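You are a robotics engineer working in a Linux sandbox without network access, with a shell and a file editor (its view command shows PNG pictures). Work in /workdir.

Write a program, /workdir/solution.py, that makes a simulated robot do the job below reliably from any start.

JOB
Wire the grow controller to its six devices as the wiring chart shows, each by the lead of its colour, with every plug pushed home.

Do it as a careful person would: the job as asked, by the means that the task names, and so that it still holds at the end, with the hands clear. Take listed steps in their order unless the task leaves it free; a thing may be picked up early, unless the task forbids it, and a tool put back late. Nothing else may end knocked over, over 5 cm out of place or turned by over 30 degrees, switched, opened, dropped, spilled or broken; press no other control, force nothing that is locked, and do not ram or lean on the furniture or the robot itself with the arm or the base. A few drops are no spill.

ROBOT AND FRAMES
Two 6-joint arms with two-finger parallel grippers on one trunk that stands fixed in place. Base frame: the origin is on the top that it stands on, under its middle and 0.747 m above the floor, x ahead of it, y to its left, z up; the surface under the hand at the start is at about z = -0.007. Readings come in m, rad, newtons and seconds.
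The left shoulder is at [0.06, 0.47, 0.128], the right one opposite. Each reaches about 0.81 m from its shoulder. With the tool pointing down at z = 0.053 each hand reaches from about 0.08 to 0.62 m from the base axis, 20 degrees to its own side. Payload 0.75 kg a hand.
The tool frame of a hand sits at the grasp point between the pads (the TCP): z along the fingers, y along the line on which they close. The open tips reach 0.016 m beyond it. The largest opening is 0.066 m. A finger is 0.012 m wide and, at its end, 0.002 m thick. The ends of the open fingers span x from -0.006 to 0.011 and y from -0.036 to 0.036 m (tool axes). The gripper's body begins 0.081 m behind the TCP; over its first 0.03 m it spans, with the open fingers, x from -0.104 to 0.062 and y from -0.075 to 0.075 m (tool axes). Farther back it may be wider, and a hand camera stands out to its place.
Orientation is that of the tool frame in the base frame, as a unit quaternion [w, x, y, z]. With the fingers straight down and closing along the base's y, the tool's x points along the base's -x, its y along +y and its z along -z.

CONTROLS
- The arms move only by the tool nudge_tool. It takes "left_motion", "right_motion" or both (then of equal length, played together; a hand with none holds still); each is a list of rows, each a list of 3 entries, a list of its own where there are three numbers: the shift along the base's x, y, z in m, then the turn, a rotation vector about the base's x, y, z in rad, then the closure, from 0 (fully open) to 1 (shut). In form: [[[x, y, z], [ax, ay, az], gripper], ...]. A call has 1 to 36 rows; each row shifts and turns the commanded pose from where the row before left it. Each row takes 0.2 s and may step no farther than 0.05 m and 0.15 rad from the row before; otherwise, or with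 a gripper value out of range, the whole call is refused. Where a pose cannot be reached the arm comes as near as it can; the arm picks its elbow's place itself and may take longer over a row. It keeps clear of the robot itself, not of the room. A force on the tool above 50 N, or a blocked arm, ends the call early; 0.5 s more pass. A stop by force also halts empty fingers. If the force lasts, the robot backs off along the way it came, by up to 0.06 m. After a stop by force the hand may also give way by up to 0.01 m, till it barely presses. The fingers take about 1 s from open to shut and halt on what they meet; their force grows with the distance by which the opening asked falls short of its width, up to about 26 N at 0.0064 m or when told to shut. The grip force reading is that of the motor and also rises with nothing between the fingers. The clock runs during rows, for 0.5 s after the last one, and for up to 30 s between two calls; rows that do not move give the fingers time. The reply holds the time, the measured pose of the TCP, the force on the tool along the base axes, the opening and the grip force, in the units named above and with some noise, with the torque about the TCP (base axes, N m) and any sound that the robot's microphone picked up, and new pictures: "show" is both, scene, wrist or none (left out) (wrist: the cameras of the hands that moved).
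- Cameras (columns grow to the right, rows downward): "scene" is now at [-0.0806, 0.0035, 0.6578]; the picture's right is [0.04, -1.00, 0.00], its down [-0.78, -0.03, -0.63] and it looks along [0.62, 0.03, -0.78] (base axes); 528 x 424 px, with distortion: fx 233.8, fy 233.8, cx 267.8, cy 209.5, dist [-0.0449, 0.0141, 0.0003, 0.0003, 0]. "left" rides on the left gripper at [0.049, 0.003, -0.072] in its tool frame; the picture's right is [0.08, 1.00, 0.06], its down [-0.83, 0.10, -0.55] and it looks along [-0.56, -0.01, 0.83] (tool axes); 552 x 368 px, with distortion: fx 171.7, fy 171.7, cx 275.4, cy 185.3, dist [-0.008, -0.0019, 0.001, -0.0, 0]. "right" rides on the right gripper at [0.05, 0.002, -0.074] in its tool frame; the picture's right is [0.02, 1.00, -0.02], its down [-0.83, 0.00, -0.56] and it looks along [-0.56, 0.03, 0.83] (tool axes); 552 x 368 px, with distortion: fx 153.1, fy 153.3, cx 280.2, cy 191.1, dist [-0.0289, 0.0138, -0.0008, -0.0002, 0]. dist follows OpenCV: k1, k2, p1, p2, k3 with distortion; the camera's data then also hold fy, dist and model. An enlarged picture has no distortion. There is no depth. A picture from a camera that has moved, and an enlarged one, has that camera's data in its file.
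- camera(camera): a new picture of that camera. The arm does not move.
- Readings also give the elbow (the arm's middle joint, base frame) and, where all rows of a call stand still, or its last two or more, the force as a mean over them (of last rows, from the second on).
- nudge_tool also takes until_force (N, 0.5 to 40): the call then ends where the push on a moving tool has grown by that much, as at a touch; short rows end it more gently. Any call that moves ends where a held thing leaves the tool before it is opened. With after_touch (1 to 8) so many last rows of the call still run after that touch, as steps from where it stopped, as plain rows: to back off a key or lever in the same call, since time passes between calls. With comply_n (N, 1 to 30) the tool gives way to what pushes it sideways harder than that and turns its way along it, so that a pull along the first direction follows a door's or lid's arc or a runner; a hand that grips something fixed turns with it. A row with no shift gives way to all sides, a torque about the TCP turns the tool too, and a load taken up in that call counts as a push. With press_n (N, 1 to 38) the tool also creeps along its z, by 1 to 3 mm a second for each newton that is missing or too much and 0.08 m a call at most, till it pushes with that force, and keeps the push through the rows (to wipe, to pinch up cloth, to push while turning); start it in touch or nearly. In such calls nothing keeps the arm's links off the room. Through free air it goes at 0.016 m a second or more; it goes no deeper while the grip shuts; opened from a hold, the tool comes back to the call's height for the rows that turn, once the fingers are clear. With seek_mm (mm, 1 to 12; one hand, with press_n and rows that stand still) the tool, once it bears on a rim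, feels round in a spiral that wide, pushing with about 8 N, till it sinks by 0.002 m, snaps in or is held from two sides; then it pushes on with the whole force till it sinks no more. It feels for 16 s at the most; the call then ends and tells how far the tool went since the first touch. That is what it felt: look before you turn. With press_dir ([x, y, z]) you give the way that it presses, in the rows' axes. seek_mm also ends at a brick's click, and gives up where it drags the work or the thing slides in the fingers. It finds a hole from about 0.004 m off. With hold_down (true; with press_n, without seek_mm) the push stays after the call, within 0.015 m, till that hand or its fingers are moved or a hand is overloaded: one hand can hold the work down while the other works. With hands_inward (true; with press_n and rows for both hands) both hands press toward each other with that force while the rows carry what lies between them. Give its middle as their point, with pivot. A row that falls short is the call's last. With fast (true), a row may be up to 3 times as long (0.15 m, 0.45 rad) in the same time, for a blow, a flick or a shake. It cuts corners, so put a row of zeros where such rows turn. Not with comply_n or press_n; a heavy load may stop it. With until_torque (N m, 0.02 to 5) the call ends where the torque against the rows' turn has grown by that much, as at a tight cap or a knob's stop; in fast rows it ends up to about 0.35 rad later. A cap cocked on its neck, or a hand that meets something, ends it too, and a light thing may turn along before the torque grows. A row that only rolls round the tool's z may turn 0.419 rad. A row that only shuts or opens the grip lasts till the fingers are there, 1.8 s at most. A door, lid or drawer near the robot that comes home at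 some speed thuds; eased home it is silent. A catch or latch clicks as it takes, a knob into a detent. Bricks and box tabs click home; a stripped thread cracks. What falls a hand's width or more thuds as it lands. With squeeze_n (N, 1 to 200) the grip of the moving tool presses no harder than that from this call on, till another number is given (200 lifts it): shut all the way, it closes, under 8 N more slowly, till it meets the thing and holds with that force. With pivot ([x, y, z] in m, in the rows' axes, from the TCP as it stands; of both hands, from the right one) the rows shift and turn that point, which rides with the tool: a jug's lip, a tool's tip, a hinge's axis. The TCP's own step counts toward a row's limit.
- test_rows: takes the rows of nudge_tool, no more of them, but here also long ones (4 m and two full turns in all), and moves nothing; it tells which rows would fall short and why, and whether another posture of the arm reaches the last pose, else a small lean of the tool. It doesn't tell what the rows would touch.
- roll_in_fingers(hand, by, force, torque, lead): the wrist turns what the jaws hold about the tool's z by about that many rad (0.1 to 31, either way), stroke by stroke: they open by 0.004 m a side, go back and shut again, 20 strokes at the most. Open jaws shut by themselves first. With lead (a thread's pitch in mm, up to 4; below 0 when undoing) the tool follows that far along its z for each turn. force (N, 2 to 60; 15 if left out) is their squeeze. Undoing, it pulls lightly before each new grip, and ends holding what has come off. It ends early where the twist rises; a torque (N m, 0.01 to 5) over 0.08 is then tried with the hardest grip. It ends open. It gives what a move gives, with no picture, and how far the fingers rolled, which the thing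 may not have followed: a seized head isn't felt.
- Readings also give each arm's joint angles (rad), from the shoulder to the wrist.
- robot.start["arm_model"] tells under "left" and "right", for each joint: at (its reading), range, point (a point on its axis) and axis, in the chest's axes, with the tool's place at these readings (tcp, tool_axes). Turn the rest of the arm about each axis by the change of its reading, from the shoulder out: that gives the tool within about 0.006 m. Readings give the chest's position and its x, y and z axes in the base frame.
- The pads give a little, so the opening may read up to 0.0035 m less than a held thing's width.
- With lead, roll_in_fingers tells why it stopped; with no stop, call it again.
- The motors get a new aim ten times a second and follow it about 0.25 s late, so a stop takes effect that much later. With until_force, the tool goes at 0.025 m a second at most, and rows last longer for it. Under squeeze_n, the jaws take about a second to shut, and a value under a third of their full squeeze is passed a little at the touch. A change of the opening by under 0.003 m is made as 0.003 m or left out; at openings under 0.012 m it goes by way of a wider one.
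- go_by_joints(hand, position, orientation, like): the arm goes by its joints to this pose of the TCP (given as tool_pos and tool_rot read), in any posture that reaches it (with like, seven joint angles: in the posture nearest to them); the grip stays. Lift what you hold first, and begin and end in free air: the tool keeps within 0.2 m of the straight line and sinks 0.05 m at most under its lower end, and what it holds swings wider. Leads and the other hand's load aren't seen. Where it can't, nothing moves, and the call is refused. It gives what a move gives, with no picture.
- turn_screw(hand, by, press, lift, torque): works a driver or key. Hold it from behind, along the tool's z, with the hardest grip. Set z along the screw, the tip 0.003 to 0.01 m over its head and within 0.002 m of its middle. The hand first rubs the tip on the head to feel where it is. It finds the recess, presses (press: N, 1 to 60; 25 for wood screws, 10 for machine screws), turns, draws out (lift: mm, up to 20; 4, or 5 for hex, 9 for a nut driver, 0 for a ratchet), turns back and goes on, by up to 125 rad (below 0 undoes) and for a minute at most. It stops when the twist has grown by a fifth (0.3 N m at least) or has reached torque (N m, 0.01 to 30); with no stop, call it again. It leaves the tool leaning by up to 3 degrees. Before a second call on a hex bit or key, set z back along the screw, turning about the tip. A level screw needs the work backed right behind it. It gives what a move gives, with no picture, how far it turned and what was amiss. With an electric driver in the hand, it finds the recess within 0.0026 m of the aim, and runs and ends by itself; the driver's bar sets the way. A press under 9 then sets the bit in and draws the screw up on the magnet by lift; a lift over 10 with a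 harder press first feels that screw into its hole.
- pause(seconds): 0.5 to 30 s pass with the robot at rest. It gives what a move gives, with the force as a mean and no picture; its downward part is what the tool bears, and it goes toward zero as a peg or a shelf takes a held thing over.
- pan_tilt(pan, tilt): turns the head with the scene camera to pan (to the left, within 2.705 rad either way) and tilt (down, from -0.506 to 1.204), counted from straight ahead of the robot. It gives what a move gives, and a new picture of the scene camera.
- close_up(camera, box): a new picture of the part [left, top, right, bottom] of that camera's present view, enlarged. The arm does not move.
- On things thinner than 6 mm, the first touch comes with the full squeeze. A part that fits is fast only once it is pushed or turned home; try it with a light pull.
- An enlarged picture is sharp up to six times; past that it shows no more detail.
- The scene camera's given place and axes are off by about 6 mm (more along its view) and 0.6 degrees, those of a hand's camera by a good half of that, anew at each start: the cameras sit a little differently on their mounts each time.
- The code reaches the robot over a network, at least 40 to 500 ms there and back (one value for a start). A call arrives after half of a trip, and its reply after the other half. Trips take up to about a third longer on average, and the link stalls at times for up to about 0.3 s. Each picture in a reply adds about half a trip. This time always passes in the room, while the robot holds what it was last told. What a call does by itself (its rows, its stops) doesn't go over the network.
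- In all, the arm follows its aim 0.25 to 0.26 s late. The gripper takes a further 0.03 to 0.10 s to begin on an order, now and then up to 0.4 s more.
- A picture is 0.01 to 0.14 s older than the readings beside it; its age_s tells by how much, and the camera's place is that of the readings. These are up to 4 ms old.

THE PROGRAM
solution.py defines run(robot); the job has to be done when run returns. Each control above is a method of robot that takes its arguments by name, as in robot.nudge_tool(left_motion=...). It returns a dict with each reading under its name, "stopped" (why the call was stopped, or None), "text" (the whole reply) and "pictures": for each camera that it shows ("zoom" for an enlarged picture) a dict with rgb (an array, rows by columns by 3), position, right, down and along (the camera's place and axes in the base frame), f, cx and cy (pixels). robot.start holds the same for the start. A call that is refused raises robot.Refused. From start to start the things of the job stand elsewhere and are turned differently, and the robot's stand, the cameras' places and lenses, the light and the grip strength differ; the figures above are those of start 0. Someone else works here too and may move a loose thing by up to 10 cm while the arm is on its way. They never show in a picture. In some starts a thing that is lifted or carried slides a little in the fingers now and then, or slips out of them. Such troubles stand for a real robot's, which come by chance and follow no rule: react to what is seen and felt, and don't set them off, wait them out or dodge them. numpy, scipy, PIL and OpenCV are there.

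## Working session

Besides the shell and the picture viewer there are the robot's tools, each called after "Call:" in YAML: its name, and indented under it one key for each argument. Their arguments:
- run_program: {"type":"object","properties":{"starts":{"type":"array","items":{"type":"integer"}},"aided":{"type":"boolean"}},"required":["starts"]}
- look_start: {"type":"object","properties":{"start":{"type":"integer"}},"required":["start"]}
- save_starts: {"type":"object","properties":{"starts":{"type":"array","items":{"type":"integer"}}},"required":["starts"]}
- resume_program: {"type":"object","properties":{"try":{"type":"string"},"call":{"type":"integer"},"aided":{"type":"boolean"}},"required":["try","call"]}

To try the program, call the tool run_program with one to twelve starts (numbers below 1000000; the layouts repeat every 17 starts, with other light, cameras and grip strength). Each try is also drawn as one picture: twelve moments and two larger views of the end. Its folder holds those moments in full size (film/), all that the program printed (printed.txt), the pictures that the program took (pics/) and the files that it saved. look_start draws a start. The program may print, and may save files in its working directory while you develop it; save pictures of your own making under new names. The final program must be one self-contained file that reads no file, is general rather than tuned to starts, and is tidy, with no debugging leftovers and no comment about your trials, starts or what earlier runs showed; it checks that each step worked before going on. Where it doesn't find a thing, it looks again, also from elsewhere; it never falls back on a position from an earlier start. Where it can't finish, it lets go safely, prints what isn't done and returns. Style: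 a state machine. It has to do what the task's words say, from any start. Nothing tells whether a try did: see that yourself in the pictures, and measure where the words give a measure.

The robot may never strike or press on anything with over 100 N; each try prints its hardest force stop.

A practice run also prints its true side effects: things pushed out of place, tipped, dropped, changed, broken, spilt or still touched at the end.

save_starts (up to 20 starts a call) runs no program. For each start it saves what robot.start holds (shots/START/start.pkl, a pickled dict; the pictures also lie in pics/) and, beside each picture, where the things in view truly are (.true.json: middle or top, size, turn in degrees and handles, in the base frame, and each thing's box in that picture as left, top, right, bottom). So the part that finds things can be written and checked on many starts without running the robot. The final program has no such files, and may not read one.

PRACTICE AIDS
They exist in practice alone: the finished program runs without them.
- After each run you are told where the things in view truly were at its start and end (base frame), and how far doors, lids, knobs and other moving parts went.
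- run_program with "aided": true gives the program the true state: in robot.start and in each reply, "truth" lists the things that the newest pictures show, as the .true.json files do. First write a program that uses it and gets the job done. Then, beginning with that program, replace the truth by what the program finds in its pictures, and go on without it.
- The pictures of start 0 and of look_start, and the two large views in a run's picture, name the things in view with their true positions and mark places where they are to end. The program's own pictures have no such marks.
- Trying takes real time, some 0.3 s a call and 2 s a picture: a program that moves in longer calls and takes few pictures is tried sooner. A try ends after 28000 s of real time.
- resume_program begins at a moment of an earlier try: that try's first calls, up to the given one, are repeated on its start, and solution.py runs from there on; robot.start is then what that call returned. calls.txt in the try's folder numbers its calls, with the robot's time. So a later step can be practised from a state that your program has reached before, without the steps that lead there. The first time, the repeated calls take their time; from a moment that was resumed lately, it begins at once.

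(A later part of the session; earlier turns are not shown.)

```bash
cd /workdir && cat src/70_job.py; cat dev/build.sh; cat dev/e_job.py
```

```text
# ---------------------------------------------------------------- the job

HEAD_TILT = 0.92
TRAVEL_HEIGHT = 0.1                     # of the empty tool over the sockets
CARRY_HEIGHT = 0.045                    # of the tool with a plug
HOVER_HEIGHT = 0.05                     # over a grasp, for the last look
MAX_SETBACKS = 9                        # for one lead
AIMS = np.array([(0, 0), (0, 0), (0, 1.6), (0, -1.6), (1.6, 0), (-1.6, 0), (0, 3), (0, -3)]) * MM


class Job:
    def __init__(self, robot):
        self.robot = robot
        self.head = Head(robot)
        self.arms = [Arm(robot, "left"), Arm(robot, "right")]
        self.calibration = None
        self.wiring = None
        self.seated = set()
        self.setbacks = dict.fromkeys(INKS, 0)
        self.clearings = dict.fromkeys(INKS, 0)
        self.touches, self.failed_holds = [], []
        self.planner = self.order = self.grasp = self.held = None
        self.only_clearing = False
        self.ways_out = []

    @property
    def rack(self):
        return self.calibration.rack

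    @property
    def arm(self):
        return self.grasp.arm

    @property
    def colour(self):
        return self.grasp.lead.colour

    @property
    def table(self):
        return np.median(self.touches or [self.rack.centre[2] - SOCKET_HEIGHT])

    def above(self, place, height):
        """A place over another, at least so high over the sockets and well before the rack."""
        inward, left, up = self.rack.local(place)
        return self.rack.point(max(-inward, 0.06), left, max(up, height))

    def park(self, arm):
        """Takes the hand up and aside, out of the head's view and the other arm's way."""
        place, spot = arm.pose[0], np.array([0.30, arm.sign * 0.37, 0.28])
        if self.calibration and self.rack.local(place)[2] < TRAVEL_HEIGHT - 0.03:
            arm.move([place + 0.03 * UP, self.above(place, TRAVEL_HEIGHT)])
        if np.linalg.norm(place - spot) > 0.04:
            arm.move(spot, hand_axes(0, 0))

    def survey(self):
        for arm in self.arms:
            self.park(arm)
        for pan in (0.0, 0.3, -0.3):
            self.head.aim(pan, HEAD_TILT)
            if self.find_rack(turn(UP * pan) @ [0.38, 0.0, SOCKET_HEIGHT - 0.005]):
                return "calibrate"
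        raise Trouble("the sockets or the chart were not found")

    def find_rack(self, around):
        head = self.head
        row = find_port_row([head.look(around + [0, y, 0], 0.25) for y in (0.09, -0.09)], around)
        if row is None:
            return False
        along = unit(row[0] - row[-1])
        views = [head.look(row.mean(0) + left * along, 0.2) for left in (0.25, 0.0, -0.25)]
        found = find_sockets(views, row)
        if found is None:
            return False
        self.calibration = Calibration(head, self.arms, *found)
        for view in views:
            self.calibration.sight(head, view, 2 * MM)
        chart = head.look(chart_grid(self.rack, 0.01).mean((0, 1)), 0.45)
        self.wiring = read_chart(chart, self.rack)
        return self.wiring is not None

    def viewpoint(self, arm, left, heading, low):
        """A pose from which the hand's camera shows the sockets round a point of the front."""
        axes = hand_axes(self.rack.heading + heading, WORK_TILT if low else 30 * DEG)
        if low:
            return self.rack.point(0.06, left, 0.03), axes
        sight = 0.24 * unit(np.array([-0.2, 0.0, 1.0]))
        return self.rack.point(0, left, 0) - axes @ (arm.mount_place + sight), axes

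    def calibrate_arm(self, arm):
        calibration = self.calibration
        over_table = self.rack.point(0.14, arm.sign * 0.15, 0.09)
        arm.move(over_table, hand_axes(self.rack.heading, 0))
        views = []
        for opening in (0.02, 0.045):
            arm.grip(opening)
            views.append(arm.look(arm.pose[0], 0.5))
        locate_camera(arm, views)
        arm.open_to(FULL_OPENING)
        for left in (0.02, 0.06, -0.03):
            arm.move(*self.viewpoint(arm, arm.sign * left, 0, low=False))
            view = arm.look(self.rack.centre, 0.65)
            row = find_port_row([view], self.rack.centre)
            if row is not None:
                break
        else:
            raise Trouble(f"the {arm.side} camera does not find the controller")
        calibration.add(arm, view, dict(enumerate(row)))
        calibration.solve()
        calibration.sightings.pop()
        calibration.sight(arm, arm.correct(view), 4 * MM)
        for left, heading, low in ((0.08, 0.7, False), (0.08, -0.7, False), (0.2, 0.0, False),
                                   (0.29, 0.0, True), (0.12, 0.0, True), (0.0, 0.0, True)):
            pose = self.viewpoint(arm, arm.sign * left, arm.sign * heading, low)
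            if reachable(arm, self.rack, *pose, gap=0.015):
                arm.move(*pose)
                view = arm.look(self.rack.point(0, arm.sign * left, 0), 0.7)
                calibration.sight(arm, view, 8 * MM)
                scatter = calibration.solve()
        if scatter > 3:
            raise Trouble(f"the {arm.side} arm's calibration does not fit")

    def calibrate(self):
        for arm in self.arms:
            self.calibrate_arm(arm)
            self.park(arm)
        return "choose"

    def spots(self):
        """The places on the table where a lying plug's middle may be."""
        rack = self.rack
        origin = np.r_[rack.centre[:2], self.table + BODY_RADIUS * rack.scale]
        return plane_grid(origin, -rack.inward, rack.left, (BOARD_LIP + BODY_RADIUS, 0.42),
                          (-0.56, 0.56), 2 * MM).reshape(-1, 3)

    def look_over_table(self):
        for arm in self.arms:
            self.park(arm)
        views = [self.head.look(self.rack.point(0.18, left, -0.03), 0.33) for left in (0.3, 0, -0.3)]
        return Sight(views, self.spots(), self.rack.scale)

    def look_from_hand(self, arm, point, half_width):
        view, spots = arm.look(point, half_width), self.spots()
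        spots = spots[np.linalg.norm((spots - point)[:, :2], axis=1) < 0.1]
        return Sight([view], spots[~hidden_by_hand(arm, view, spots, 2 * MM)], self.rack.scale)

    def inspect(self, sight):
        """Forgets the plugs that are no longer in their sockets."""
        for colour, sockets in self.wiring.items():
            for socket in self.seated.intersection(sockets):
                plug = seated_plug(self.rack, colour, socket)
                spine = np.linspace(plug.along(0.005), plug.along(-0.03), 20)
                if sight.paint(spine, colour).mean() < 0.4:
                    self.seated.remove(socket)

    def choose(self):
        """Sees how all leads lie, and plans the next grasp."""
        self.grasp = None
        sight = self.look_over_table()
        self.inspect(sight)
        leads = [find_lead(sight, self.rack, colour, sockets, self.seated)
                 for colour, sockets in self.wiring.items()]
        leads = [lead for lead in leads if lead]
        to_do = [lead for lead in leads if lead.loose_ends and self.setbacks[lead.colour] < MAX_SETBACKS]
        if not to_do:
            return "finish"
        self.planner = Planner(self.arms, self.rack, sight, leads, self.failed_holds)
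        self.order = self.planner.order(to_do, self.setbacks)
        colour = self.order[0].colour
        self.grasp, self.only_clearing = self.planner.next_grasp(self.order, self.clearings[colour] < 4)
        if self.grasp is None:
            self.setbacks[colour] += 3
            raise Trouble(f"the {colour} lead is out of reach")
        self.clearings[colour] += self.only_clearing
        return "approach"

    def approach(self):
        """Looks at the lead from close by, as it may have been moved, and sets the grasp right."""
        grasp, arm = self.grasp, self.arm
        arm.open_to(0.04)
        hover = grasp.place + HOVER_HEIGHT * UP
        arm.move([self.above(hover, TRAVEL_HEIGHT), hover], grasp.axes)
        sight = self.look_from_hand(arm, grasp.hold, 0.7)
        if grasp.draw is None:
            plug = sight.find_again(grasp.plug)
            self.grasp = plug and grasp.following(plug)
        else:
            shift = sight.cable_shift(grasp.lead, grasp.hold)
            self.grasp = None if shift is None else replace(grasp, place=grasp.place + shift)
        if self.grasp is None:
            self.grasp = grasp
            raise Trouble(f"the {self.colour} lead is not where it was seen")
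        return "pick" if grasp.draw is None else "draw"

    def close_on(self, width):
        """Sets the fingers on the table and shuts them; checks that they hold a thing so wide."""
        grasp, arm = self.grasp, self.arm
        arm.open_to(grasp.opening)
        arm.move(grasp.place + 0.035 * UP, grasp.axes, stride=0.01)
        arm.move(grasp.place + 0.017 * UP, grasp.axes, stride=0.005)
        sink = 3 * MM if self.touches else 6 * MM
        arm.move(grasp.place - sink * UP, grasp.axes, stride=0.005, trust=0)
        touch = self.table + arm.pose[0][2] - grasp.place[2]
        arm.grip(0)
        if not max(width - 3.5 * MM, MM) < arm.opening < width:
            raise Trouble(f"the fingers did not get the {self.colour} lead alone")
        self.touches.append(touch)

    def draw(self):
        """Pulls a plug by its cable to where the fingers can get at it."""
        self.close_on(2 * CABLE_RADIUS + MM)
        start = self.arm.pose[0] + 8 * MM * UP
        self.arm.move([start, start + self.grasp.draw], self.grasp.axes, stride=0.012)
        self.setbacks[self.colour] += 1
        return "let_go"

    def pick(self):
        grasp, arm = self.grasp, self.arm
        self.close_on(2 * BODY_RADIUS * self.rack.scale)
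        place, axes = arm.pose
        self.held = replace(grasp.plug, middle=(grasp.plug.middle - place) @ axes * [1, 0, 1],
                            axis=unit(grasp.plug.axis @ axes * [1, 0, 1]))
        self.ways_out = ["put_back", "back_off"]
        arm.move([place + 0.03 * UP, self.above(place, CARRY_HEIGHT)], grasp.axes, stride=0.02)
        fit = self.planner.serves(arm, grasp.socket) and self.held.axis[0] < 0
        return "carry" if fit and not self.only_clearing else "lay_down"

    def see_held(self):
        """Measures how the plug sits in the fingers."""
        arm = self.arm
        if arm.opening < BODY_RADIUS:
            raise Trouble(f"the {self.colour} plug has slipped out")
        sight = self.look_from_hand(arm, arm.pose[0] + arm.pose[1] @ self.held.middle, 0.42)
        view, maps, _ = sight.parts[0]
        place, axes = arm.pose
        plug = replace(self.held, middle=place + axes @ self.held.middle, axis=axes @ self.held.axis)
        plug = fit_plug(view, maps[self.colour], plug, HELD_DOUBT)
        self.held = replace(plug, middle=(plug.middle - place) @ axes, axis=plug.axis @ axes)
        return view

    @property
    def pin_length(self):
        return PIN_LENGTHS[HOLE_RADII.index(self.calibration.radii[self.grasp.socket])] * self.rack.scale

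    def tip_in_hand(self):
        return self.held.along(BODY_HALF) + self.pin_length * self.held.axis

    def tip(self):
        place, axes = self.arm.pose
        return place + axes @ self.tip_in_hand()

    def tip_from_socket(self):
        return (self.tip() - self.rack.sockets[self.grasp.socket]) @ self.rack.axes

    def level_hold(self):
        """The hand's axes that hold the plug level and point it at the rack."""
        return hand_axes(self.rack.heading, np.arctan2(self.held.axis[2], -self.held.axis[0]))

    def move_tip(self, offsets, **options):
        """Takes the plug's tip through places (inward, left, up) of its socket."""
        axes = self.level_hold()
        places = self.rack.sockets[self.grasp.socket] + np.array(offsets) @ self.rack.axes.T
        self.arm.move(places - axes @ self.tip_in_hand(), axes, **options)

    def carry(self):
        self.move_tip([(-0.035, 0, 0.03)], stride=0.025)
        self.see_held()
        self.move_tip([(-0.028, 0, 0), (-0.014, 0, 0)], stride=0.007)
        view = self.see_held()
        self.calibration.sight(self.arm, view, 4 * MM, [self.grasp.socket])
        self.calibration.solve()
        return "enter"

    def push(self, force):
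        """Pushes the plug along the socket; tells how deep its pin is in."""
        self.arm.push(self.tip(), self.rack.inward, force)
        return self.tip_from_socket()[0]

    def enter(self):
        """Runs the pin into the socket's mouth, trying round it if it stays on the rim."""
        for aim in AIMS:
            for trust in (1.0, 0.5, 0.5):
                self.move_tip([(-0.016, *aim), (-0.004, *aim)], stride=0.003, trust=trust)
                if np.linalg.norm(self.tip_from_socket()[1:] - aim) < 0.7 * MM:
                    break
            self.arm.snaps = 0
            self.move_tip([(-0.012, *aim), (0.003, *aim)], stride=0.003, trust=0)
            for force in (2, 4, 6, 8):
                if self.push(force) > 4 * MM:
                    return "press_home"
            self.push(0)
        raise Trouble(f"the {self.colour} plug does not find its socket")

    def press_home(self):
        for force in range(6, 34, 2):
            self.push(force)
            if self.arm.snaps:
                self.push(force + 2)
                self.push(0)
                self.seated.add(self.grasp.socket)
                return "let_go"
        raise Trouble(f"the {self.colour} plug does not go home")

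    def let_go(self):
        self.held = None
        self.arm.grip(max(self.arm.opening + 0.01, 0.014))
        return "choose"

    def lay_down(self):
        """Lays the plug on a clear patch, pointing at the rack, where it can be taken later."""
        grasp, arm = self.grasp, self.arm
        axes = turn(UP * (self.rack.heading - grasp.plug.heading)) @ grasp.axes
        for spot in self.planner.resting_places(grasp, self.order)[:1500]:
            place = spot - axes @ self.held.middle
            if reachable(arm, self.rack, place, axes, 0.01):
                arm.move([self.above(place, CARRY_HEIGHT), place + 0.015 * UP], axes, stride=0.02)
                arm.move(place - MM * UP, axes, stride=0.005, trust=0)
                return "let_go"
        raise Trouble(f"there is no room to lay the {self.colour} plug down")

    def back_off(self):
        place = self.arm.pose[0] - 0.02 * self.rack.inward
        self.arm.move([place, self.above(place, CARRY_HEIGHT)], stride=0.01)
        return "lay_down"

    def put_back(self):
        place = self.grasp.place + 2 * MM * UP
        self.arm.move([self.above(place, CARRY_HEIGHT), place], self.grasp.axes, stride=0.015, trust=0)
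        return "let_go"

    def recover(self):
        """Counts a setback, and gets the hand empty in the gentlest way that is left."""
        if self.grasp is None:
            return "choose" if self.wiring else "finish"
        self.setbacks[self.colour] += 1
        self.failed_holds.append(self.grasp.hold)
        if self.held and self.arm.opening > BODY_RADIUS and self.ways_out:
            return self.ways_out.pop()
        return "let_go"

    def finish(self):
        for colour, sockets in self.wiring.items():
            if not self.seated.issuperset(sockets):
                print(f"Not done: the {colour} lead")
        return None


def run(robot):
    job, state = Job(robot), "survey"
    while state:
        try:
            state = getattr(job, state)()
        except Trouble as trouble:
            print(trouble)
            state = "recover"
#!/bin/bash
# usage: dev/build.sh [experiment.py]   (no argument: the clean final program)
cd /workdir
if [ -n "$1" ]; then cat src/*.py dev/harness.py "$1" > solution.py; else cat src/*.py > solution.py; fi
python -c "import ast;ast.parse(open('solution.py').read())" && wc -l solution.py
# ---- instrumented job
VERBOSE=False
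def f1(v): return '('+' '.join('%.1f'%x for x in np.ravel(v))+')'
def hstr(h): return 'held mid %s tilt %.1f yaw %.1f sc %.2f'%(f1(h.middle/MM),np.arctan2(h.axis[2],-h.axis[0])/DEG,h.axis[1]/DEG,h.score)
def gstr(j):
    g=j.grasp;l=j.rack.local(g.plug.middle)/MM
    return '%s %s%d>%d (%.0f %.0f) h%.0f c%.1f%s%s | off %.0f open %.0f tilt %.0f roll %.0f sc %.2f order %s'%(g.arm.side[0].upper(),j.colour[:3],g.end,g.socket,-l[0],l[1],wrap(g.plug.heading-j.rack.heading)/DEG,g.cost,' CLEAR'*j.only_clearing,'' if g.draw is None else ' DRAW',
        (g.hold-g.plug.middle)@g.plug.axis/MM,g.opening/MM,np.arcsin(-g.axes[2,0])/DEG,np.arcsin(g.axes[2,1])/DEG,g.plug.score,','.join(l.colour[:3] for l in j.order))
def _ov(out,j): keep('overview',views=[p[0] for p in out.parts],rack=j.rack,table=j.table,seated=list(j.seated),arms=[copy.copy(a) for a in j.arms],failed=list(j.failed_holds),setbacks=dict(j.setbacks));KEEP['ov']=LOG[-1]
wrapf(Job,'look_over_table',_ov)
def _lh(out,j,arm,point,hw): keep('snap',name='%s %s'%(STATE,j.colour),view=out.parts[0][0],arm=copy.copy(arm),rack=j.rack,table=j.table,held=j.held,plug=j.grasp.plug,socket=j.grasp.socket,seated=list(j.seated),truth=[t for t in Spy.truth if j.colour in t['name']]);KEEP['snap']=LOG[-1]
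wrapf(Job,'look_from_hand',_lh)
def _sh(out,j,*a):
    KEEP['snap']['fit']=j.held;dbg('   ',hstr(j.held),'w %.1f'%(j.arm.opening/MM),'tip',f1(j.tip_from_socket()/MM))
wrapf(Job,'see_held',_sh)
wrapf(Job,'move_tip',lambda o,j,offs,**k:STATE=='enter' and dbg('    to',f1(np.array(offs[-1])/MM),'tip',f1(j.tip_from_socket()/MM)))
def _pu(o,j,f,*a):
    dbg('    push',f,'tip',f1(j.tip_from_socket()/MM),'F %.0f'%np.linalg.norm(Spy.last[j.arm.side+'_wrist_force']),'w %.1f'%(j.arm.opening/MM),'snap'*('snap' in str(Spy.last.get('heard'))))
    keep('push',force=f,pose=j.arm.pose,socket=j.grasp.socket,rack=j.rack,snaps=j.arm.snaps,tip=j.tip_from_socket())
wrapf(Job,'push',_pu)
import copy
def main(robot):
    global STATE
    job,STATE=Job(robot),'survey';troubles=steps=0
    while STATE:
        was=STATE;n=Spy.n;before=set(job.seated)
        try: STATE=getattr(job,STATE)();x=''
        except Trouble as t: STATE='recover';x='TROUBLE %s'%str(t)[:150];troubles+=1
        if was=='choose':
            if job.planner: KEEP['ov'].update(leads=job.planner.leads,grasp=job.grasp and replace(job.grasp,arm=None))
            if before-job.seated: dbg('UNSEATED',before-job.seated)
        if STATE=='approach': x=gstr(job)
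        if was=='approach' and not x: KEEP['snap']['found']=job.grasp.plug;x='moved %s sc %.2f'%(f1((job.grasp.plug.middle-KEEP['snap']['plug'].middle)@job.rack.axes/MM),job.grasp.plug.score)
        if was in('pick','draw'): x+=' w%.1f'%(job.arm.opening/MM-14*job.rack.scale*(was=='pick'))
        if was=='pick' and job.held: x+=' touch %.1f table %.1f '%(job.touches[-1]/MM,job.table/MM)+hstr(job.held)
        if was=='lay_down' and not x: x=f1(job.rack.local(job.arm.pose[0])[:2]/MM*[-1,1]);KEEP['ov']['rest']=job.arm.pose[0]
        dbg('%d-%d %.0fs %s>%s'%(n+1,Spy.n,Spy.last['time'],was,STATE),x)
        steps+=1
        if STATE in('approach','choose') and (troubles>=10 or Spy.n>850): STATE='finish'
        if steps>500 or troubles>20: break
    print('seated',len(job.seated),'troubles',troubles,'calls',Spy.n)
```

```bash
cd /workdir && cat dev/harness.py; cat dev/sum.py; cat dev/e_jam0.py; ls dev runs
```

```text
# ======== dev harness (not part of the final program)
import pickle, sys, time, traceback
np.set_printoptions(precision=2, suppress=True, linewidth=220)
LOG=[];KEEP={}
def dbg(*a): print(*a,file=_logf);_logf.flush()
def keep(tag,**kw): LOG.append(dict(tag=tag,call=Spy.n,**kw))
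class Spy:
    n=0;last=None;truth={}
    def __init__(s,robot): s._r=robot;s.start=robot.start;s.Refused=robot.Refused;s.note(robot.start)
    def note(s,r):
        t=r.get('truth')
        if t: Spy.truth=[x for x in (t['things'] if isinstance(t,dict) else t) if 'plug' in x['name']]
    def __getattr__(s,name):
        f=getattr(s._r,name)
        def g(**kw):
            t=time.time();r=f(**kw);Spy.n+=1;s.note(r)
            if 'time' in r: Spy.last=r
            LOG.append(dict(tag='call',call=Spy.n,name=name,kw=kw,dt=time.time()-t,r={k:v for k,v in r.items() if k!='pictures'}))
            if r['stopped']: dbg('  [%d] STOP'%Spy.n,r['stopped'])
            for l in r['text'].split('\n'):
                if 'sound' in l.lower() or 'heard' in l.lower(): dbg('  [%d]'%Spy.n,l[:200])
            return r
        return g
def wrapf(owner,name,after):
    f=owner[name] if isinstance(owner,dict) else getattr(owner,name)
    def g(*a,**kw):
        out=f(*a,**kw);after(out,*a,**kw);return out
    if isinstance(owner,dict): owner[name]=g
    else: setattr(owner,name,g)
def _mv(out,arm,place,axes=None,**kw):
    place=np.reshape(place,(-1,3))[-1];e=(arm.pose[0]-place)/MM;keep('move',side=arm.side,q=arm.joints,cmd=arm.command,err=e,kw=kw)
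    if VERBOSE: dbg('  [%d] move'%Spy.n,arm.side,np.round(place/MM),'err',np.round(e,1),'w %.1f'%(arm.opening/MM))
VERBOSE=True
wrapf(Arm,'move',_mv)
def _sv(out,c):
    if not VERBOSE: return
    m=np.linalg.norm(c.misses(c.state),axis=1);e=c.sightings[-1][0]
    dbg('solve n',len(m),c.sightings[-1][2],'med %.2f max %.1f'%(out,m.max()),np.degrees(e.error[:9]),e.error[9:]/MM,'rack',c.rack.centre/MM)
wrapf(Calibration,'solve',_sv)
_lc=locate_camera
def locate_camera(arm,views):
    m=arm.mount_place.copy();keep('fingers',side=arm.side,views=views,mount=m);_lc(arm,views);dbg('camera',arm.side,m/MM,'shift',(arm.mount_place-m)/MM)
def run(robot):
    global _logf
    _logf=open('log.txt','w');t=time.time();LOG.clear();Spy.n=0
    try:
        import signal
        def late(*a): raise TimeoutError('watchdog')
        signal.signal(signal.SIGALRM,late);signal.alarm(3000)
    except Exception as e: dbg('no watchdog',e)
    try: main(Spy(robot))
    except Exception: dbg(traceback.format_exc());print('EXC',traceback.format_exc()[-300:])
    finally:
        dbg('calls',Spy.n,'real %.0f'%(time.time()-t),'sim',Spy.last and Spy.last['time'])
        def plain(o):
            if isinstance(o,dict): return {k:plain(v) for k,v in o.items()}
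            if isinstance(o,(list,tuple)): return [plain(v) for v in o]
            if hasattr(o,'__dict__'): return {'__class__':type(o).__name__,**{k:plain(v) for k,v in o.__dict__.items() if k!='robot'}}
            return o
        pickle.dump(plain(LOG),open('log.pkl','wb'))
import sys,re,glob
# compact digest of tries: one line per pick.  sum.py RUN.. [-a all lines, else only irregular ones]
full='-a' in sys.argv
for d in [g for a in sys.argv[1:] if a[0]!='-' for g in sorted(glob.glob('/workdir/runs/%s*'%a if '_' not in a else '/workdir/runs/'+a),key=lambda g:int(re.search(r'start(\d+)',g)[1]))]:
    lines=[''];end=''
    for l in open(d+'/log.txt'):
        l=l.rstrip();m=re.match(r'(\d+)-(\d+) (\d+)s (\w+)>(\w+) ?(.*)',l)
        if m:
            a,b,t,s0,s1,x=m.groups()
            if s0=='choose': lines.append(b+' '+x.split(' |')[0]+':')
            elif 'TROUBLE' in x: lines[-1]+=' !%s@%s %s'%(s0,b,re.sub(r'the |lead |fingers |is |it was ','',x[8:])[:26]+''.join(re.findall(r' w-?\d\S*',x)))
            elif s0 in('pick','draw'): lines[-1]+=' '+x.split()[0]
            elif s0=='lay_down': lines[-1]+=' lay'+re.sub(r'\.\d','',x)
            elif s0 not in('approach','carry','enter','press_home','let_go','survey','calibrate','recover','finish'): lines[-1]+=' '+s0
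        elif l.startswith('    to (3'): lines[-1]+='>'
        elif l.startswith('    to'): lines[-1]+='.'
        elif 'heard' in l:
            h=l.split('heard: ')[1]
            if h!='snap': lines[-1]+=' !'+h[:20]+'@'+l.split(']')[0].split('[')[1]
        elif l.startswith('    push') and l.endswith('snap'): lines[-1]+=' '+l.split()[1]+'N/'+l.split('(')[1].split()[0]+'!'*(float(l.split()[1])>18)
        elif l.startswith('calls'): end=l
        elif 'Error' in l or l.startswith('UNSEATED'): lines[-1]+=' !'+l
        elif 'STOP' in l: lines[-1]+=' !STOP'
    s=int(re.search(r'start(\d+)',d)[1]);print('==',d[14:],'L%d'%(s%17),end,'picks',len(lines)-2,'clear',sum('CLEAR' in l for l in lines),'snaps',sum('N/' in l for l in lines))
    for l in lines:
        if l and(full or '!' in l or 'DRAW' in l or l.split(':')[-1].count('>')>1): print(l[:230])
import base64,zlib,types
VERBOSE=False
def f1(v): return '('+' '.join('%.1f'%x for x in np.ravel(v))+')'
def revive(o):
    if isinstance(o,dict):
        if '__class__' in o:
            x=object.__new__(globals()[o['__class__']]);x.__dict__.update({k:revive(v) for k,v in o.items() if k!='__class__'});return x
        return {k:revive(v) for k,v in o.items()}
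    if isinstance(o,list): return [revive(v) for v in o]
    return o
def setup(robot):
    E=revive(pickle.loads(zlib.decompress(base64.b64decode(JAMS))))
    e=min(E,key=lambda e:np.linalg.norm(e['arm'].chain.links(e['arm'].joints)[0]-robot.start[e['arm'].side+'_tool_pos']))
    j=object.__new__(Job);arm=e['arm'];arm.robot=robot;j.robot=robot;j.held=e['fit']
    j.calibration=types.SimpleNamespace(rack=e['rack'],radii=[HOLE_RADII[s not in(3,4,10,11)] for s in range(12)])
    j.grasp=types.SimpleNamespace(arm=arm,socket=e['socket'],lead=types.SimpleNamespace(colour=j.held.colour));return j
def state(j):
    a=turn_between(j.level_hold(),j.arm.pose[1])@j.rack.axes/DEG
    return f1(j.tip_from_socket()/MM)+'p%.1f y%.1f F%.0f'%(a[1],a[2],np.linalg.norm(Spy.last[j.arm.side+'_wrist_force']))+' SNAP'*j.arm.snaps+' STOP'*bool(Spy.last['stopped'])
def lean_push(arm,point,direction,force,twists):
    """twists: rows of (shift of point, turn about point) from the present pose"""
    place,axes=arm.chain.links(arm.joints+arm.error[:6])[:2];J=arm.chain.miss(arm.joints+arm.error[:6],place,axes)[1];lever=point-arm.pose[0]
    torques=force*J.T@np.r_[direction,np.cross(lever,direction)]
    tw=np.array(twists,float);tw[:,:3]-=np.cross(tw[:,3:],lever);path=arm.joints+np.linalg.solve(J,tw.T).T
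    rates=np.linalg.solve(J,np.r_[direction,0,0,0])
    senses=np.clip(np.diff(path,axis=0,prepend=[arm.joints])/0.001+1.0*rates,-1,1)
    return arm.send(path+lead_of(path,senses)+torques/JOINT_STIFFNESS)
dev:
a.png
aid.py
all0.png
all1.png
an1.py
base0.py
build.sh
common.py
e_cal.py
e_hand.py
e_ins.py
e_jam0.py
e_jam1.py
e_job.py
e_push.py
e_rep.py
fing.py
fing2.py
fit.py
geo.py
harness.py
held_data.py
ins.py
jams.pkl
jams_data.py
kin0.py
lint.py
m.png
m2.png
mont.py
ov.py
plot.py
rack0.py
racks.pkl
sfm.py
snaps.py
sum.py
t_any.py
t_chart.py
t_col.py
t_dim.py
t_fit.py
t_fit2.py
t_fit3.py
t_head.py
t_held.py
t_hov.py
t_lead.py
t_lead2.py
t_rack.py
t_rack2.py
t_rack3.py
t_top.py

runs:
002_start1
003_start0
005_start0
006_start0
006_start1
006_start2
006_start3
006_start4
006_start5
006_start6
006_start7
006_start8
007_start10
007_start11
007_start12
007_start13
007_start14
007_start15
007_start16
007_start9
008_start0
009_start17
009_start30
010_start17
011_start17
012_start17
012_start34
013_start18
013_start19
013_start20
013_start21
013_start22
013_start23
013_start25
013_start28
013_start29
013_start30
013_start31
013_start32
014_start17
015_start17
016_start17
017_start17
018_start18
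018_start31
019_start35
019_start36
019_start37
019_start38
019_start39
019_start40
019_start41
019_start42
019_start43
019_start44
019_start45
019_start46
020_start36
021_start44
022_start29
023_start29
```

```bash
cd /workdir && cat dev/common.py dev/ov.py dev/ins.py dev/t_lead.py dev/t_lead2.py dev/snaps.py; nproc; free -g
```

```text
import sys,glob,json,pickle,os,time;os.system('rm -f /workdir/dev/m.png');sys.path.insert(0,'/workdir/dev')
for _f in sorted(glob.glob('/workdir/src/*.py')): exec(compile(open(_f).read(),_f,'exec'))
from mont import mont
np.set_printoptions(precision=2,suppress=True,linewidth=200)
def loadview(f):
    c=json.load(open(f[:-4]+'.json'));c['rgb']=cv2.imread(f)[...,::-1].copy();return View(c)
def truth0(s):
    seen={}
    for c in('scene','left','right'):
        for t in json.load(open(f'/workdir/shots/{s}/pics/000_{c}.true.json'))['things']:
            if 'plug' in t['name']:seen[tuple(t['centre'])]=t
    return list(seen.values())
def table_z(s): return float(np.median([t['foot_top_z'][0] for t in truth0(s%17)]))
def u8(im): return np.ascontiguousarray(np.clip(im,0,255).astype(np.uint8)[...,::-1]) if im.ndim==3 else cv2.cvtColor(np.clip(im,0,255).astype(np.uint8),8)
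def show(ims,cols=3,labels=None,name='m'): cv2.imwrite(f'/workdir/dev/{name}.png',mont(ims,cols,labels))
def revive(o):
    if isinstance(o,dict):
        if '__class__' in o:
            x=object.__new__(globals()[o['__class__']]);x.__dict__.update({k:revive(v) for k,v in o.items() if k!='__class__'})
            if o['__class__']=='Calibration': x.sightings=[([y for y in x.eyes if getattr(y,'side',0)==getattr(e,'side',0)][0],*r) for e,*r in x.sightings]
            return x
        return {k:revive(v) for k,v in o.items()}
    if isinstance(o,list): return [revive(v) for v in o]
    return o
def loadlog(d,tag=None): return [revive(e) for e in pickle.load(open(d+'/log.pkl','rb')) if tag is None or e['tag']==tag]
class Play: pass
WIRING=dict(red=(1,6),blue=(0,7),yellow=(2,8),white=(3,10),green=(4,11),black=(5,9))
BGR=dict(red=(0,255,255),blue=(0,200,255),yellow=(255,0,0),white=(200,0,200),green=(255,0,255),black=(0,255,0))
def table_spots(rack,table):
    o=np.r_[rack.centre[:2],table+BODY_RADIUS*rack.scale]
    return plane_grid(o,-rack.inward,rack.left,(BOARD_LIP+BODY_RADIUS,.42),(-.56,.56),2*MM).reshape(-1,3)
def draw_top(views,rack,table,leads=(),st=1.2*MM,half=.46,depth=.30,grasp=None,marks=()):
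    g=plane_grid(np.r_[rack.centre[:2],table+.003],-rack.inward,-rack.left,(-.045,depth),(-half,half),st);im=u8(mosaic(views,g)[0]);eye=views[0].place
    def px(p,flat=False):
        if not flat: p=eye+(p-eye)*(table+.003-eye[2])/(p[2]-eye[2])
        l=rack.local(p);return (int((half-l[1])/st+.5),int((.045-l[0])/st+.5))
    for L in leads:
        for x in L.course: cv2.circle(im,px(x),1,BGR[L.colour],-1)
        for k,p in enumerate(L.plugs):
            cv2.line(im,px(p.along(-.013)),px(p.along(.013)),BGR[L.colour],2 if p.score else 1)
            if not L.seated[k]: cv2.putText(im,'LR'[k] if p.score else 'lr'[k]+'?',px(p.along(.03)),0,.4,(0,0,0),1)
    if grasp:
        for s in(-1,1): cv2.line(im,*[px(grasp.place+grasp.axes@(FINGER_END+[x,s*(grasp.opening/2+.001),0])) for x in(-.005,.005)],(255,255,255),2)
    for m in marks: cv2.circle(im,px(m),5,(0,0,255),1)
    return im
from common import *
# ov.py RUN:calls RUN:calls.. [mm/px]   overviews nearest to the calls (or a..b range), with the planned grasp; -t draws traced leads
ims=[];lab=[];st=next((float(a) for a in sys.argv[1:] if a[0].isdigit() and ':' not in a),1.6)
for a in [a for a in sys.argv[1:] if ':' in a]:
    r,sel=a.split(':');r=r.replace('_','_start');L=loadlog('/workdir/runs/'+r,'overview')
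    if '..' in sel: lo,hi=map(int,sel.split('..'));L=[e for e in L if lo<=e['call']<=hi]
    else: L=[min(L,key=lambda e:abs(e['call']-int(c))) for c in sel.split(',')]
    for e in L:
        ims.append(draw_top(e['views'],e['rack'],e['table'],e.get('leads',()) if '-t' in sys.argv else (),st*MM,.42,.29,e.get('grasp'),[e['rest']] if 'rest' in e else ()));lab.append('%s %d'%(r[9:],e['call']))
show(ims,max(1,int(1700/ims[0].shape[1])),lab)
import sys,re
# ins.py RUN_START:from-to ...  condensed insertion log
for a in sys.argv[1:]:
    r,rg=a.split(':');lo,hi=map(int,rg.split('-'));buf=[];print('==',a)
    for l in open('/workdir/runs/%s/log.txt'%r.replace('_','_start')):
        m=re.match(r'(\d+)-(\d+) \d+s (.*)',l)
        if not m: buf.append(l.strip());continue
        if lo<=int(m[2]) and int(m[1])<=hi:
            o=''
            for b in buf:
                if b.startswith('push'): x=re.match(r'push (\S+) tip (\(.*\)) F (\d+)',b);o+=' %sN%s%s'%x.groups()+'SNAP'*b.endswith('snap')
                elif b.startswith('to (3'): o+=' >'+b.split('tip ')[1]
                elif b.startswith('to'): o=re.sub(r'\n  \([^>]*$','',o)+'\n  '+b.split('tip ')[1]
                elif 'STOP' in b: o+=' STOP'
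                elif 'heard' not in b: o+='\n '+b
            if o: print(o.lstrip('\n'))
            if m[3].startswith('pick'): print(m[3])
        buf=[]
from common import *
ims=[];lab=[]
for s in eval(sys.argv[1]):
    e=loadlog(f'/workdir/runs/013_start{s}','cal')[0];cal=e['cal'];rack=Rack(cal.rack.shape);table=rack.centre[2]-SOCKET_HEIGHT;t0=time.time()
    S=Sight(e['views'],table_spots(rack,table),rack.scale);t1=time.time()
    leads=[find_lead(S,rack,c,WIRING[c],set()) for c in WIRING];t2=time.time()
    P=Planner(cal.eyes[1:],rack,S,leads,[]);order=P.order(leads,dict.fromkeys(INKS,0));t3=time.time()
    g,clear=P.next_grasp(order,True);t4=time.time();rest=P.resting_places(g,order)
    cov={L.colour:P.covered(L) for L in leads};names=[L.colour for L in order]
    bur=[(a[:3],b[:3],k,int(cov[a][b,k])) for i,a in enumerate(names) for b in names[i+1:] for k in(0,1) if cov[a][b,k]>1]
    print(s,[n[:3] for n in names],g.arm.side,g.lead.colour,g.end,'%.1f'%g.cost,clear,bur,'t',np.diff([t0,t1,t2,t3,t4,time.time()]))
    ims.append(draw_top(e['views'],rack,table,leads,grasp=g,marks=rest[:1] if clear else ()));lab.append(str(s))
show(ims,2,lab)
from common import *
# t_lead2.py RUN:sel RUN:sel ...   overview with traced leads (+ foreseen course of wired leads in grey)
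ims=[];lab=[]
for a in sys.argv[1:]:
    r,sel=a.split(':',1);L=loadlog('/workdir/runs/'+r,'overview');sel=eval(sel)
    for e in (L[sel] if isinstance(sel,slice) else [L[i] for i in sel]):
        rack=Rack(e['rack'].shape);table=e['table'];S=Sight(e['views'],table_spots(rack,table),rack.scale)
        leads=[l for l in (find_lead(S,rack,c,WIRING[c],set(e['seated'])) for c in WIRING) if l]
        BGR['x']=(90,90,90);extra=[replace(l,colour='x',course=foreseen_course(l.plugs,table)) for l in leads if all(l.seated)]
        ims.append(draw_top(e['views'],rack,table,extra+leads,depth=.36));lab.append('%s %d'%(r[9:],e['call']))
show(ims,2,lab)
from common import *
# snaps.py RUN call,call,.. [scale]   (wrist views, with fitted outline)
L=loadlog('/workdir/runs/'+sys.argv[1],'snap');calls=[int(x) for x in sys.argv[2].split(',')]
L=[min(L,key=lambda e:abs(e['call']-c)) for c in calls];sc=float(sys.argv[3]) if len(sys.argv)>3 else .6;ims=[]
for e in L:
    v=e['view'];im=u8(v.rgb);p=e.get('plug')
    if e.get('fit'): place,axes=e['arm'].pose;h=e['fit'];p=replace(h,middle=place+axes@h.middle,axis=axes@h.axis)
    if p:
        for x in v.project(p.outline(v.place,0))[0]: cv2.circle(im,tuple(int(k*16) for k in x),22,(255,0,255),-1,cv2.LINE_AA,4)
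    ims.append(cv2.resize(im,None,fx=sc,fy=sc,interpolation=cv2.INTER_AREA)[::-1,::-1])
show(ims,int(1700/(552*sc)),['%d %s'%(e['call'],e['name']) for e in L])
2
               total        used        free      shared  buff/cache   available
Mem:               3           0           3           0           0           3
Swap:              0           0           0
```

View /workdir/start0/pics/000_scene.png

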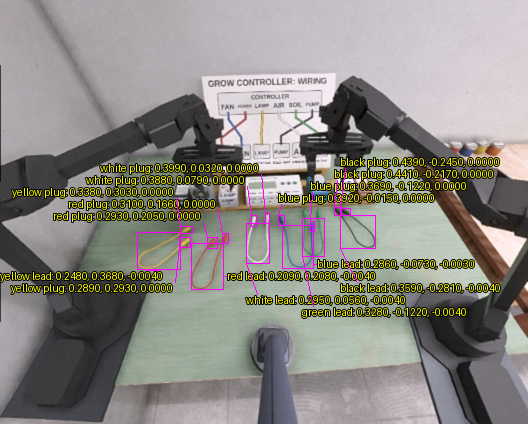

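```bash
cd /workdir && for s in 35 36 37 38 40 41 42 43 44 45; do python dev/sum.py 019_start$s | head -14 | cut -c1-200; done; cat dev/e_jam1.py
```

```text
== 019_start35 L1 calls 451 real 1094 sim 722.7 picks 17 clear 6 snaps 7
56 L yel0>8 (57 240) h-36 c0.3 CLEAR: !STOP !pick@61 left arm was stopped: stop w10.5
67 L yel0>8 (57 240) h-36 c1.9 CLEAR: !STOP !pick@72 left arm was stopped: stop w9.7
78 L yel0>8 (57 240) h-36 c3.6 CLEAR: !STOP !pick@83 left arm was stopped: stop w9.7
116 L red0>6 (123 161) h62 c0.1: w-1.4.>.> 12N/9.6
282 R gre1>11 (79 -162) h-53 c0.3: w-1.4...> !STOP !press_home@312 green plug does not go hom !STOP !back_off@313 right arm was stopped: sto
325 R bla0>5 (40 -281) h11 c0.3: w-1.8.> 28N/10.5!
362 R bla1>9 (83 -293) h-65 c0.3: w-1.4...>.>...> 10N/10.3
407 R whi1>10 (106 21) h15 c0.1: w-1.4.>.> !STOP !STOP !press_home@443 white plug does not go hom !STOP !back_off@444 right arm was stopped: sto !STOP !put_back@445 right arm was stopped: sto
== 019_start36 L2 calls 301 real 682 sim 487.1 picks 14 clear 5 snaps 4
54 L yel1>2 (93 229) h12 c0.1: !STOP !pick@60 did not get yellow alone w w7.6
66 L yel1>2 (92 231) h11 c1.4: !STOP !pick@72 did not get yellow alone w w9.2
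78 L yel1>2 (92 232) h11 c2.7: !STOP !pick@84 did not get yellow alone w w7.6
105 R gre0>4 (110 -114) h27 c0.1: w-1.4..> 24N/15.5!
241 R whi1>10 (40 82) h17 c0.3: !pick@247 did not get white alone w1 w1.8
253 R whi1>10 (86 74) h3 c3.6 DRAW: !draw@259 did not get white alone w1 w1.8
265 R whi1>10 (88 76) h3 c4.6 DRAW: !draw@271 did not get white alone w1 w1.8
277 L yel0>8 (71 305) h14 c0.1 CLEAR: !STOP !pick@283 did not get yellow alone w w3.8
289 L yel0>8 (72 307) h14 c1.6 CLEAR: !STOP !pick@295 did not get yellow alone w w5.4
== 019_start37 L3 calls 515 real 1380 sim 844.1 picks 19 clear 2 snaps 7
141 R whi1>10 (148 44) h-88 c0.6: w-1.2.>.>...>.>.>..>...>...> !enter@215 white plug does not find i back_off lay(147 -67)
269 L yel0>8 (122 184) h79 c0.1: w-1.2.>.> 10N/8.0
334 R whi0>3 (155 -34) h54 c0.5: w-0.6...> !STOP !STOP !press_home@367 white plug does not go hom back_off lay(140 -73)
420 L blu0>7 (96 -3) h19 c3.3 DRAW: !approach@420 left hand cannot reach the
455 L blu1>0 (60 -46) h-79 c5.3 DRAW: !draw@461 did not get blue alone w1. w1.4
467 L blu1>0 (61 -46) h-81 c6.0 DRAW: !draw@473 did not get blue alone w1. w1.6
479 L blu1>0 (61 -46) h-81 c7.2 DRAW: !draw@485 did not get blue alone w1. w1.4
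491 L blu1>0 (61 -46) h-82 c8.3 DRAW: !draw@497 did not get blue alone w0. w0.9
503 L blu1>0 (62 -46) h-81 c9.2 DRAW: !draw@509 did not get blue alone w1. w1.6
== 019_start38 L4 calls 317 real 863 sim 569.5 picks 11 clear 4 snaps 2
54 L yel1>2 (95 189) h-27 c0.1 CLEAR: !STOP !pick@59 left arm was stopped: stop w9.9
65 L yel1>2 (95 189) h-27 c1.6 CLEAR: !STOP !pick@70 left arm was stopped: stop w9.9
76 L yel1>2 (95 189) h-27 c2.7 CLEAR: !STOP !pick@81 left arm was stopped: stop w9.7
87 L red0>6 (66 167) h10 c0.5: w-1.5...>...>.> !STOP !STOP !STOP !STOP !STOP !STOP !STOP !STOP !press_home@136 red plug does not go home back_off lay(53 214)
219 R whi1>10 (79 37) h-22 c0.1: !approach@219 right hand cannot reach th
223 R whi1>10 (79 37) h-22 c1.6: !approach@223 right hand cannot reach th
227 R whi1>10 (79 37) h-22 c2.7: !approach@227 right hand cannot reach th
231 R bla0>5 (80 -275) h21 c0.1: w-1.5.>...>.>.>...>...>...>...> !enter@308 black plug does not find i back_off lay(81 -273)
== 019_start40 L6 calls 589 real 1679 sim 1025.3 picks 21 clear 4 snaps 9
84 L yel1>2 (43 331) h-9 c1.2: w-1.4.>.> 12N/10.2
173 L red1>1 (195 112) h-84 c0.6: w-1.2..>..>..>.>.> !STOP !STOP !STOP !press_home@235 red plug does not go home back_off lay(114 136)
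378 R gre0>4 (48 -174) h22 c0.3: w-1.5...>.>...>..>.>...> 12N/13.5
477 R bla1>9 (44 -273) h-47 c4.4: !STOP w-1.4 lay(128 -258)
523 R whi1>10 (108 35) h-14 c4.1: w-1.8. !STOP !enter@536 right arm was stopped: sto
542 R whi1>10 (44 -229) h-18 c0.3: w-1.6...> !press_home@574 white plug does not go hom !STOP !back_off@575 right arm was stopped: sto
581 L whi0>3 (83 -34) h71 c0.9: !approach@581 left hand cannot reach the
585 L whi0>3 (83 -34) h71 c3.6: !approach@585 left hand cannot reach the
589 R whi0>3 (83 -34) h71 c4.1 DRAW:
== 019_start41 L7 calls 472 real 1382 sim 906.8 picks 25 clear 4 snaps 10
138 L blu0>7 (34 -29) h12 c0.3: !approach@138 left hand cannot reach the
142 L blu0>7 (34 -29) h12 c1.9: !approach@142 left hand cannot reach the
146 L blu0>7 (34 -29) h13 c3.6: !approach@146 left hand cannot reach the
150 L blu0>7 (34 -29) h12 c5.3 CLEAR: !approach@150 left hand cannot reach the
207 R whi1>10 (29 44) h35 c4.8 DRAW: w3.2
336 R bla0>5 (29 -284) h-48 c5.5 DRAW: w2.8
349 R bla0>5 (95 -243) h-25 c3.1 DRAW: w2.1
362 R bla0>5 (122 -240) h-30 c3.1 DRAW: !draw@368 did not get black alone w2 w2.1
389 L blu0>7 (190 -57) h36 c0.3: !approach@389 left hand cannot reach the
393 L blu0>7 (190 -57) h36 c1.8: !approach@393 left hand cannot reach the
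468 L blu0>7 (195 -61) h12 c1.9: !approach@468 left hand cannot reach the
== 019_start42 L8 calls 465 real 1356 sim 783.2 picks 20 clear 3 snaps 6
52 L blu0>7 (36 -44) h-28 c4.5 DRAW: w3.0
212 L yel1>2 (84 209) h-0 c0.7 CLEAR: w-1.4 lay(150 98) !thud@223
269 L red0>6 (40 219) h6 c1.6: w-1.4..>..>.>..>...>.>...>.> !enter@343 red plug does not find its back_off lay(65 159)
352 L red0>6 (42 162) h-46 c4.6 DRAW: !draw@358 did not get red alone w0.7 w0.7
364 L red0>6 (34 166) h-43 c4.9 DRAW: !draw@371 did not get red alone w1.1 w1.1
377 L red0>6 (26 178) h-28 c6.0 DRAW: !draw@384 did not get red alone w1.1 w1.1
390 L red0>6 (23 182) h-26 c6.2 DRAW: !draw@396 did not get red alone w0.7 w0.7
402 L red0>6 (24 184) h-30 c6.8 DRAW: !draw@408 did not get red alone w0.7 w0.7
443 L yel0>8 (111 91) h-133 c4.0 DRAW: !approach@445 yellow not where seen
451 L yel0>8 (111 91) h-133 c5.0 DRAW: w2.2 !STOP !thud@461
465 L yel0>8 (149 127) h2 c3.2 DRAW:
== 019_start43 L9 calls 491 real 1210 sim 773.0 picks 21 clear 5 snaps 12
83 L red1>1 (53 155) h-44 c4.3 DRAW: w2.8
172 L blu1>0 (126 -94) h-49 c0.8 CLEAR: !approach@172 left hand cannot reach the
176 L blu1>0 (126 -94) h-49 c2.6 CLEAR: !approach@176 left hand cannot reach the
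294 L yel0>8 (95 228) h63 c3.6 DRAW: w2.4
393 R gre1>11 (30 -189) h-28 c4.4 DRAW: w2.4 !STOP
== 019_start44 L10 calls 318 real 858 sim 571.5 picks 14 clear 4 snaps 3
54 R gre1>11 (64 -138) h14 c0.1 CLEAR: !STOP !pick@60 did not get green alone w7 w7.1
66 L blu1>0 (92 -61) h17 c0.1 CLEAR: !approach@66 left hand cannot reach the
85 L blu1>0 (94 -61) h17 c1.5 CLEAR: !approach@85 left hand cannot reach the
116 R bla1>9 (69 -262) h-69 c4.3 DRAW: w2.1
129 L bla1>9 (152 -185) h-92 c2.3: !approach@129 left hand cannot reach the
133 R bla1>9 (152 -185) h-92 c3.4 DRAW: w4.2
146 R bla1>9 (147 -164) h-86 c0.9: w-1.3...>.>.>.>..> !STOP 24N/8.5! !STOP
211 R gre1>11 (85 -88) h33 c2.7: w-1.3.> !STOP !STOP !STOP !STOP !press_home@241 green plug does not go hom back_off lay(65 -223)
282 R gre0>4 (18 -356) h-84 c10.9: !pick@288 did not get green alone w- w-13.3
294 R gre0>4 (18 -356) h-84 c11.7: !pick@300 did not get green alone w- w-13.3
306 R gre0>4 (18 -356) h-84 c14.3: !pick@312 did not get green alone w- w-13.3
== 019_start45 L11 calls 167 real 392 sim 273.2 picks 52 clear 0 snaps 1
82 R gre0>4 (39 -183) h48 c4.5 DRAW: !draw@88 did not get green alone w2 w2.1
94 R gre0>4 (39 -183) h49 c5.0 DRAW: !draw@101 did not get green alone w2 w2.1
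107 R gre0>4 (39 -184) h53 c5.3 DRAW: w2.3 !STOP
116 TROUBLE the right arm was stopped: stopped in row 8 (right hand): the force on the tool passed its limit at 57 N (the readings are from after the stop); the c: !STOP
117 TROUBLE the right arm was stopped: stopped in row 2 (right hand): the held thing left the tool; the commanded pose is now the measured one: !STOP
118 TROUBLE the right arm was stopped: stopped in row 6 (right hand): the force on the tool passed its limit at 69 N (the readings are from after the stop); the c: !STOP
119 TROUBLE the right arm was stopped: stopped in row 3 (right hand): the force on the tool passed its limit at 77 N (the readings are from after the stop); the c: !STOP
120 TROUBLE the right arm was stopped: stopped in row 3 (right hand): the force on the tool passed its limit at 80 N (the readings are from after the stop); the c: !STOP
121 TROUBLE the right arm was stopped: stopped in row 3 (right hand): the force on the tool passed its limit at 67 N (the readings are from after the stop); the c: !STOP
122 TROUBLE the right arm was stopped: stopped in row 3 (right hand): the force on the tool passed its limit at 63 N (the readings are from after the stop); the c: !STOP
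123 TROUBLE the right arm was stopped: stopped in row 3 (right hand): the force on the tool passed its limit at 63 N (the readings are from after the stop); the c: !STOP
124 TROUBLE the right arm was stopped: stopped in row 3 (right hand): the force on the tool passed its limit at 79 N (the readings are from after the stop); the c: !STOP
125 TROUBLE the right arm was stopped: stopped in row 3 (right hand): the force on the tool passed its limit at 64 N (the readings are from after the stop); the c: !STOP
def main(robot):
    j=setup(robot);j.enter();R=j.rack.axes
    for f in(6,8,10,12,14,16):
        j.push(f)
        if j.arm.snaps: break
    print(f,state(j))
    for p,y in((0,2),(0,-2),(0,0),(3,0),(-3,0),(6,0),(-6,0),(0,4),(0,-4),(10,0),(-10,0)):
        if j.arm.snaps: break
        w=turn_between(j.arm.pose[1],turn(R@[0,p*DEG,y*DEG])@j.level_hold());n=2+int(np.linalg.norm(w)/(1.5*DEG))
        lean_push(j.arm,j.tip()-j.rack.inward*j.tip_from_socket()[0]/2,j.rack.inward,16,np.linspace(0,np.r_[0,0,0,w],n+1)[1:]);print(p,y,state(j))
```

```bash
cd /workdir && python dev/ov.py 019_43:1..600 2.4 && python dev/sum.py 019_start43 -a
```

```text
== 019_start43 L9 calls 491 real 1210 sim 773.0 picks 21 clear 5 snaps 12
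52 L red0>6 (30 209) h4 c0.3: w-1.4...> 14N/10.7
83 L red1>1 (53 155) h-44 c4.3 DRAW: w2.8
96 L red1>1 (135 226) h-67 c0.1: w-1.4.> 12N/10.1
125 R whi1>10 (138 17) h11 c0.1: w-1.4...> 14N/12.0
157 L blu0>7 (111 -39) h-6 c0.1 CLEAR: w-1.4 lay(96 16)
172 L blu1>0 (126 -94) h-49 c0.8 CLEAR: !approach@172 left hand cannot reach the
176 L blu1>0 (126 -94) h-49 c2.6 CLEAR: !approach@176 left hand cannot reach the
180 R whi0>3 (133 31) h97 c0.1: w-1.4.> 12N/13.8
207 L blu0>7 (95 13) h1 c0.1: w-1.4.> 14N/11.6
236 L blu1>0 (125 95) h-84 c0.1: w-1.4.> 14N/8.7
266 L yel1>2 (122 295) h-56 c0.1: w-1.4.> 12N/9.9
294 L yel0>8 (95 228) h63 c3.6 DRAW: w2.4
307 L yel0>8 (119 186) h65 c0.4: w-1.4..> 12N/9.0
336 R gre0>4 (35 -146) h1 c0.1: w-1.4.> 12N/15.5
363 R bla0>5 (76 -238) h60 c3.0 CLEAR: w-1.4 lay(132 -223)
378 R bla1>9 (89 -273) h11 c0.1 CLEAR: w-1.4 lay(125 -271)
393 R gre1>11 (30 -189) h-28 c4.4 DRAW: w2.4 !STOP
403 TROUBLE the right arm was stopped: stopped in row 3 (right hand): the force on the tool passed its limit at 50 N (the readings are from after the stop); the c:
407 R gre1>11 (66 -175) h-37 c0.3: w-1.4...> 16N/14.9
437 R bla0>5 (120 -215) h9 c0.1: w-1.4..> 12N/12.1
464 R bla1>9 (116 -257) h-65 c0.1: w-1.4.> 12N/11.8
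491 :
```

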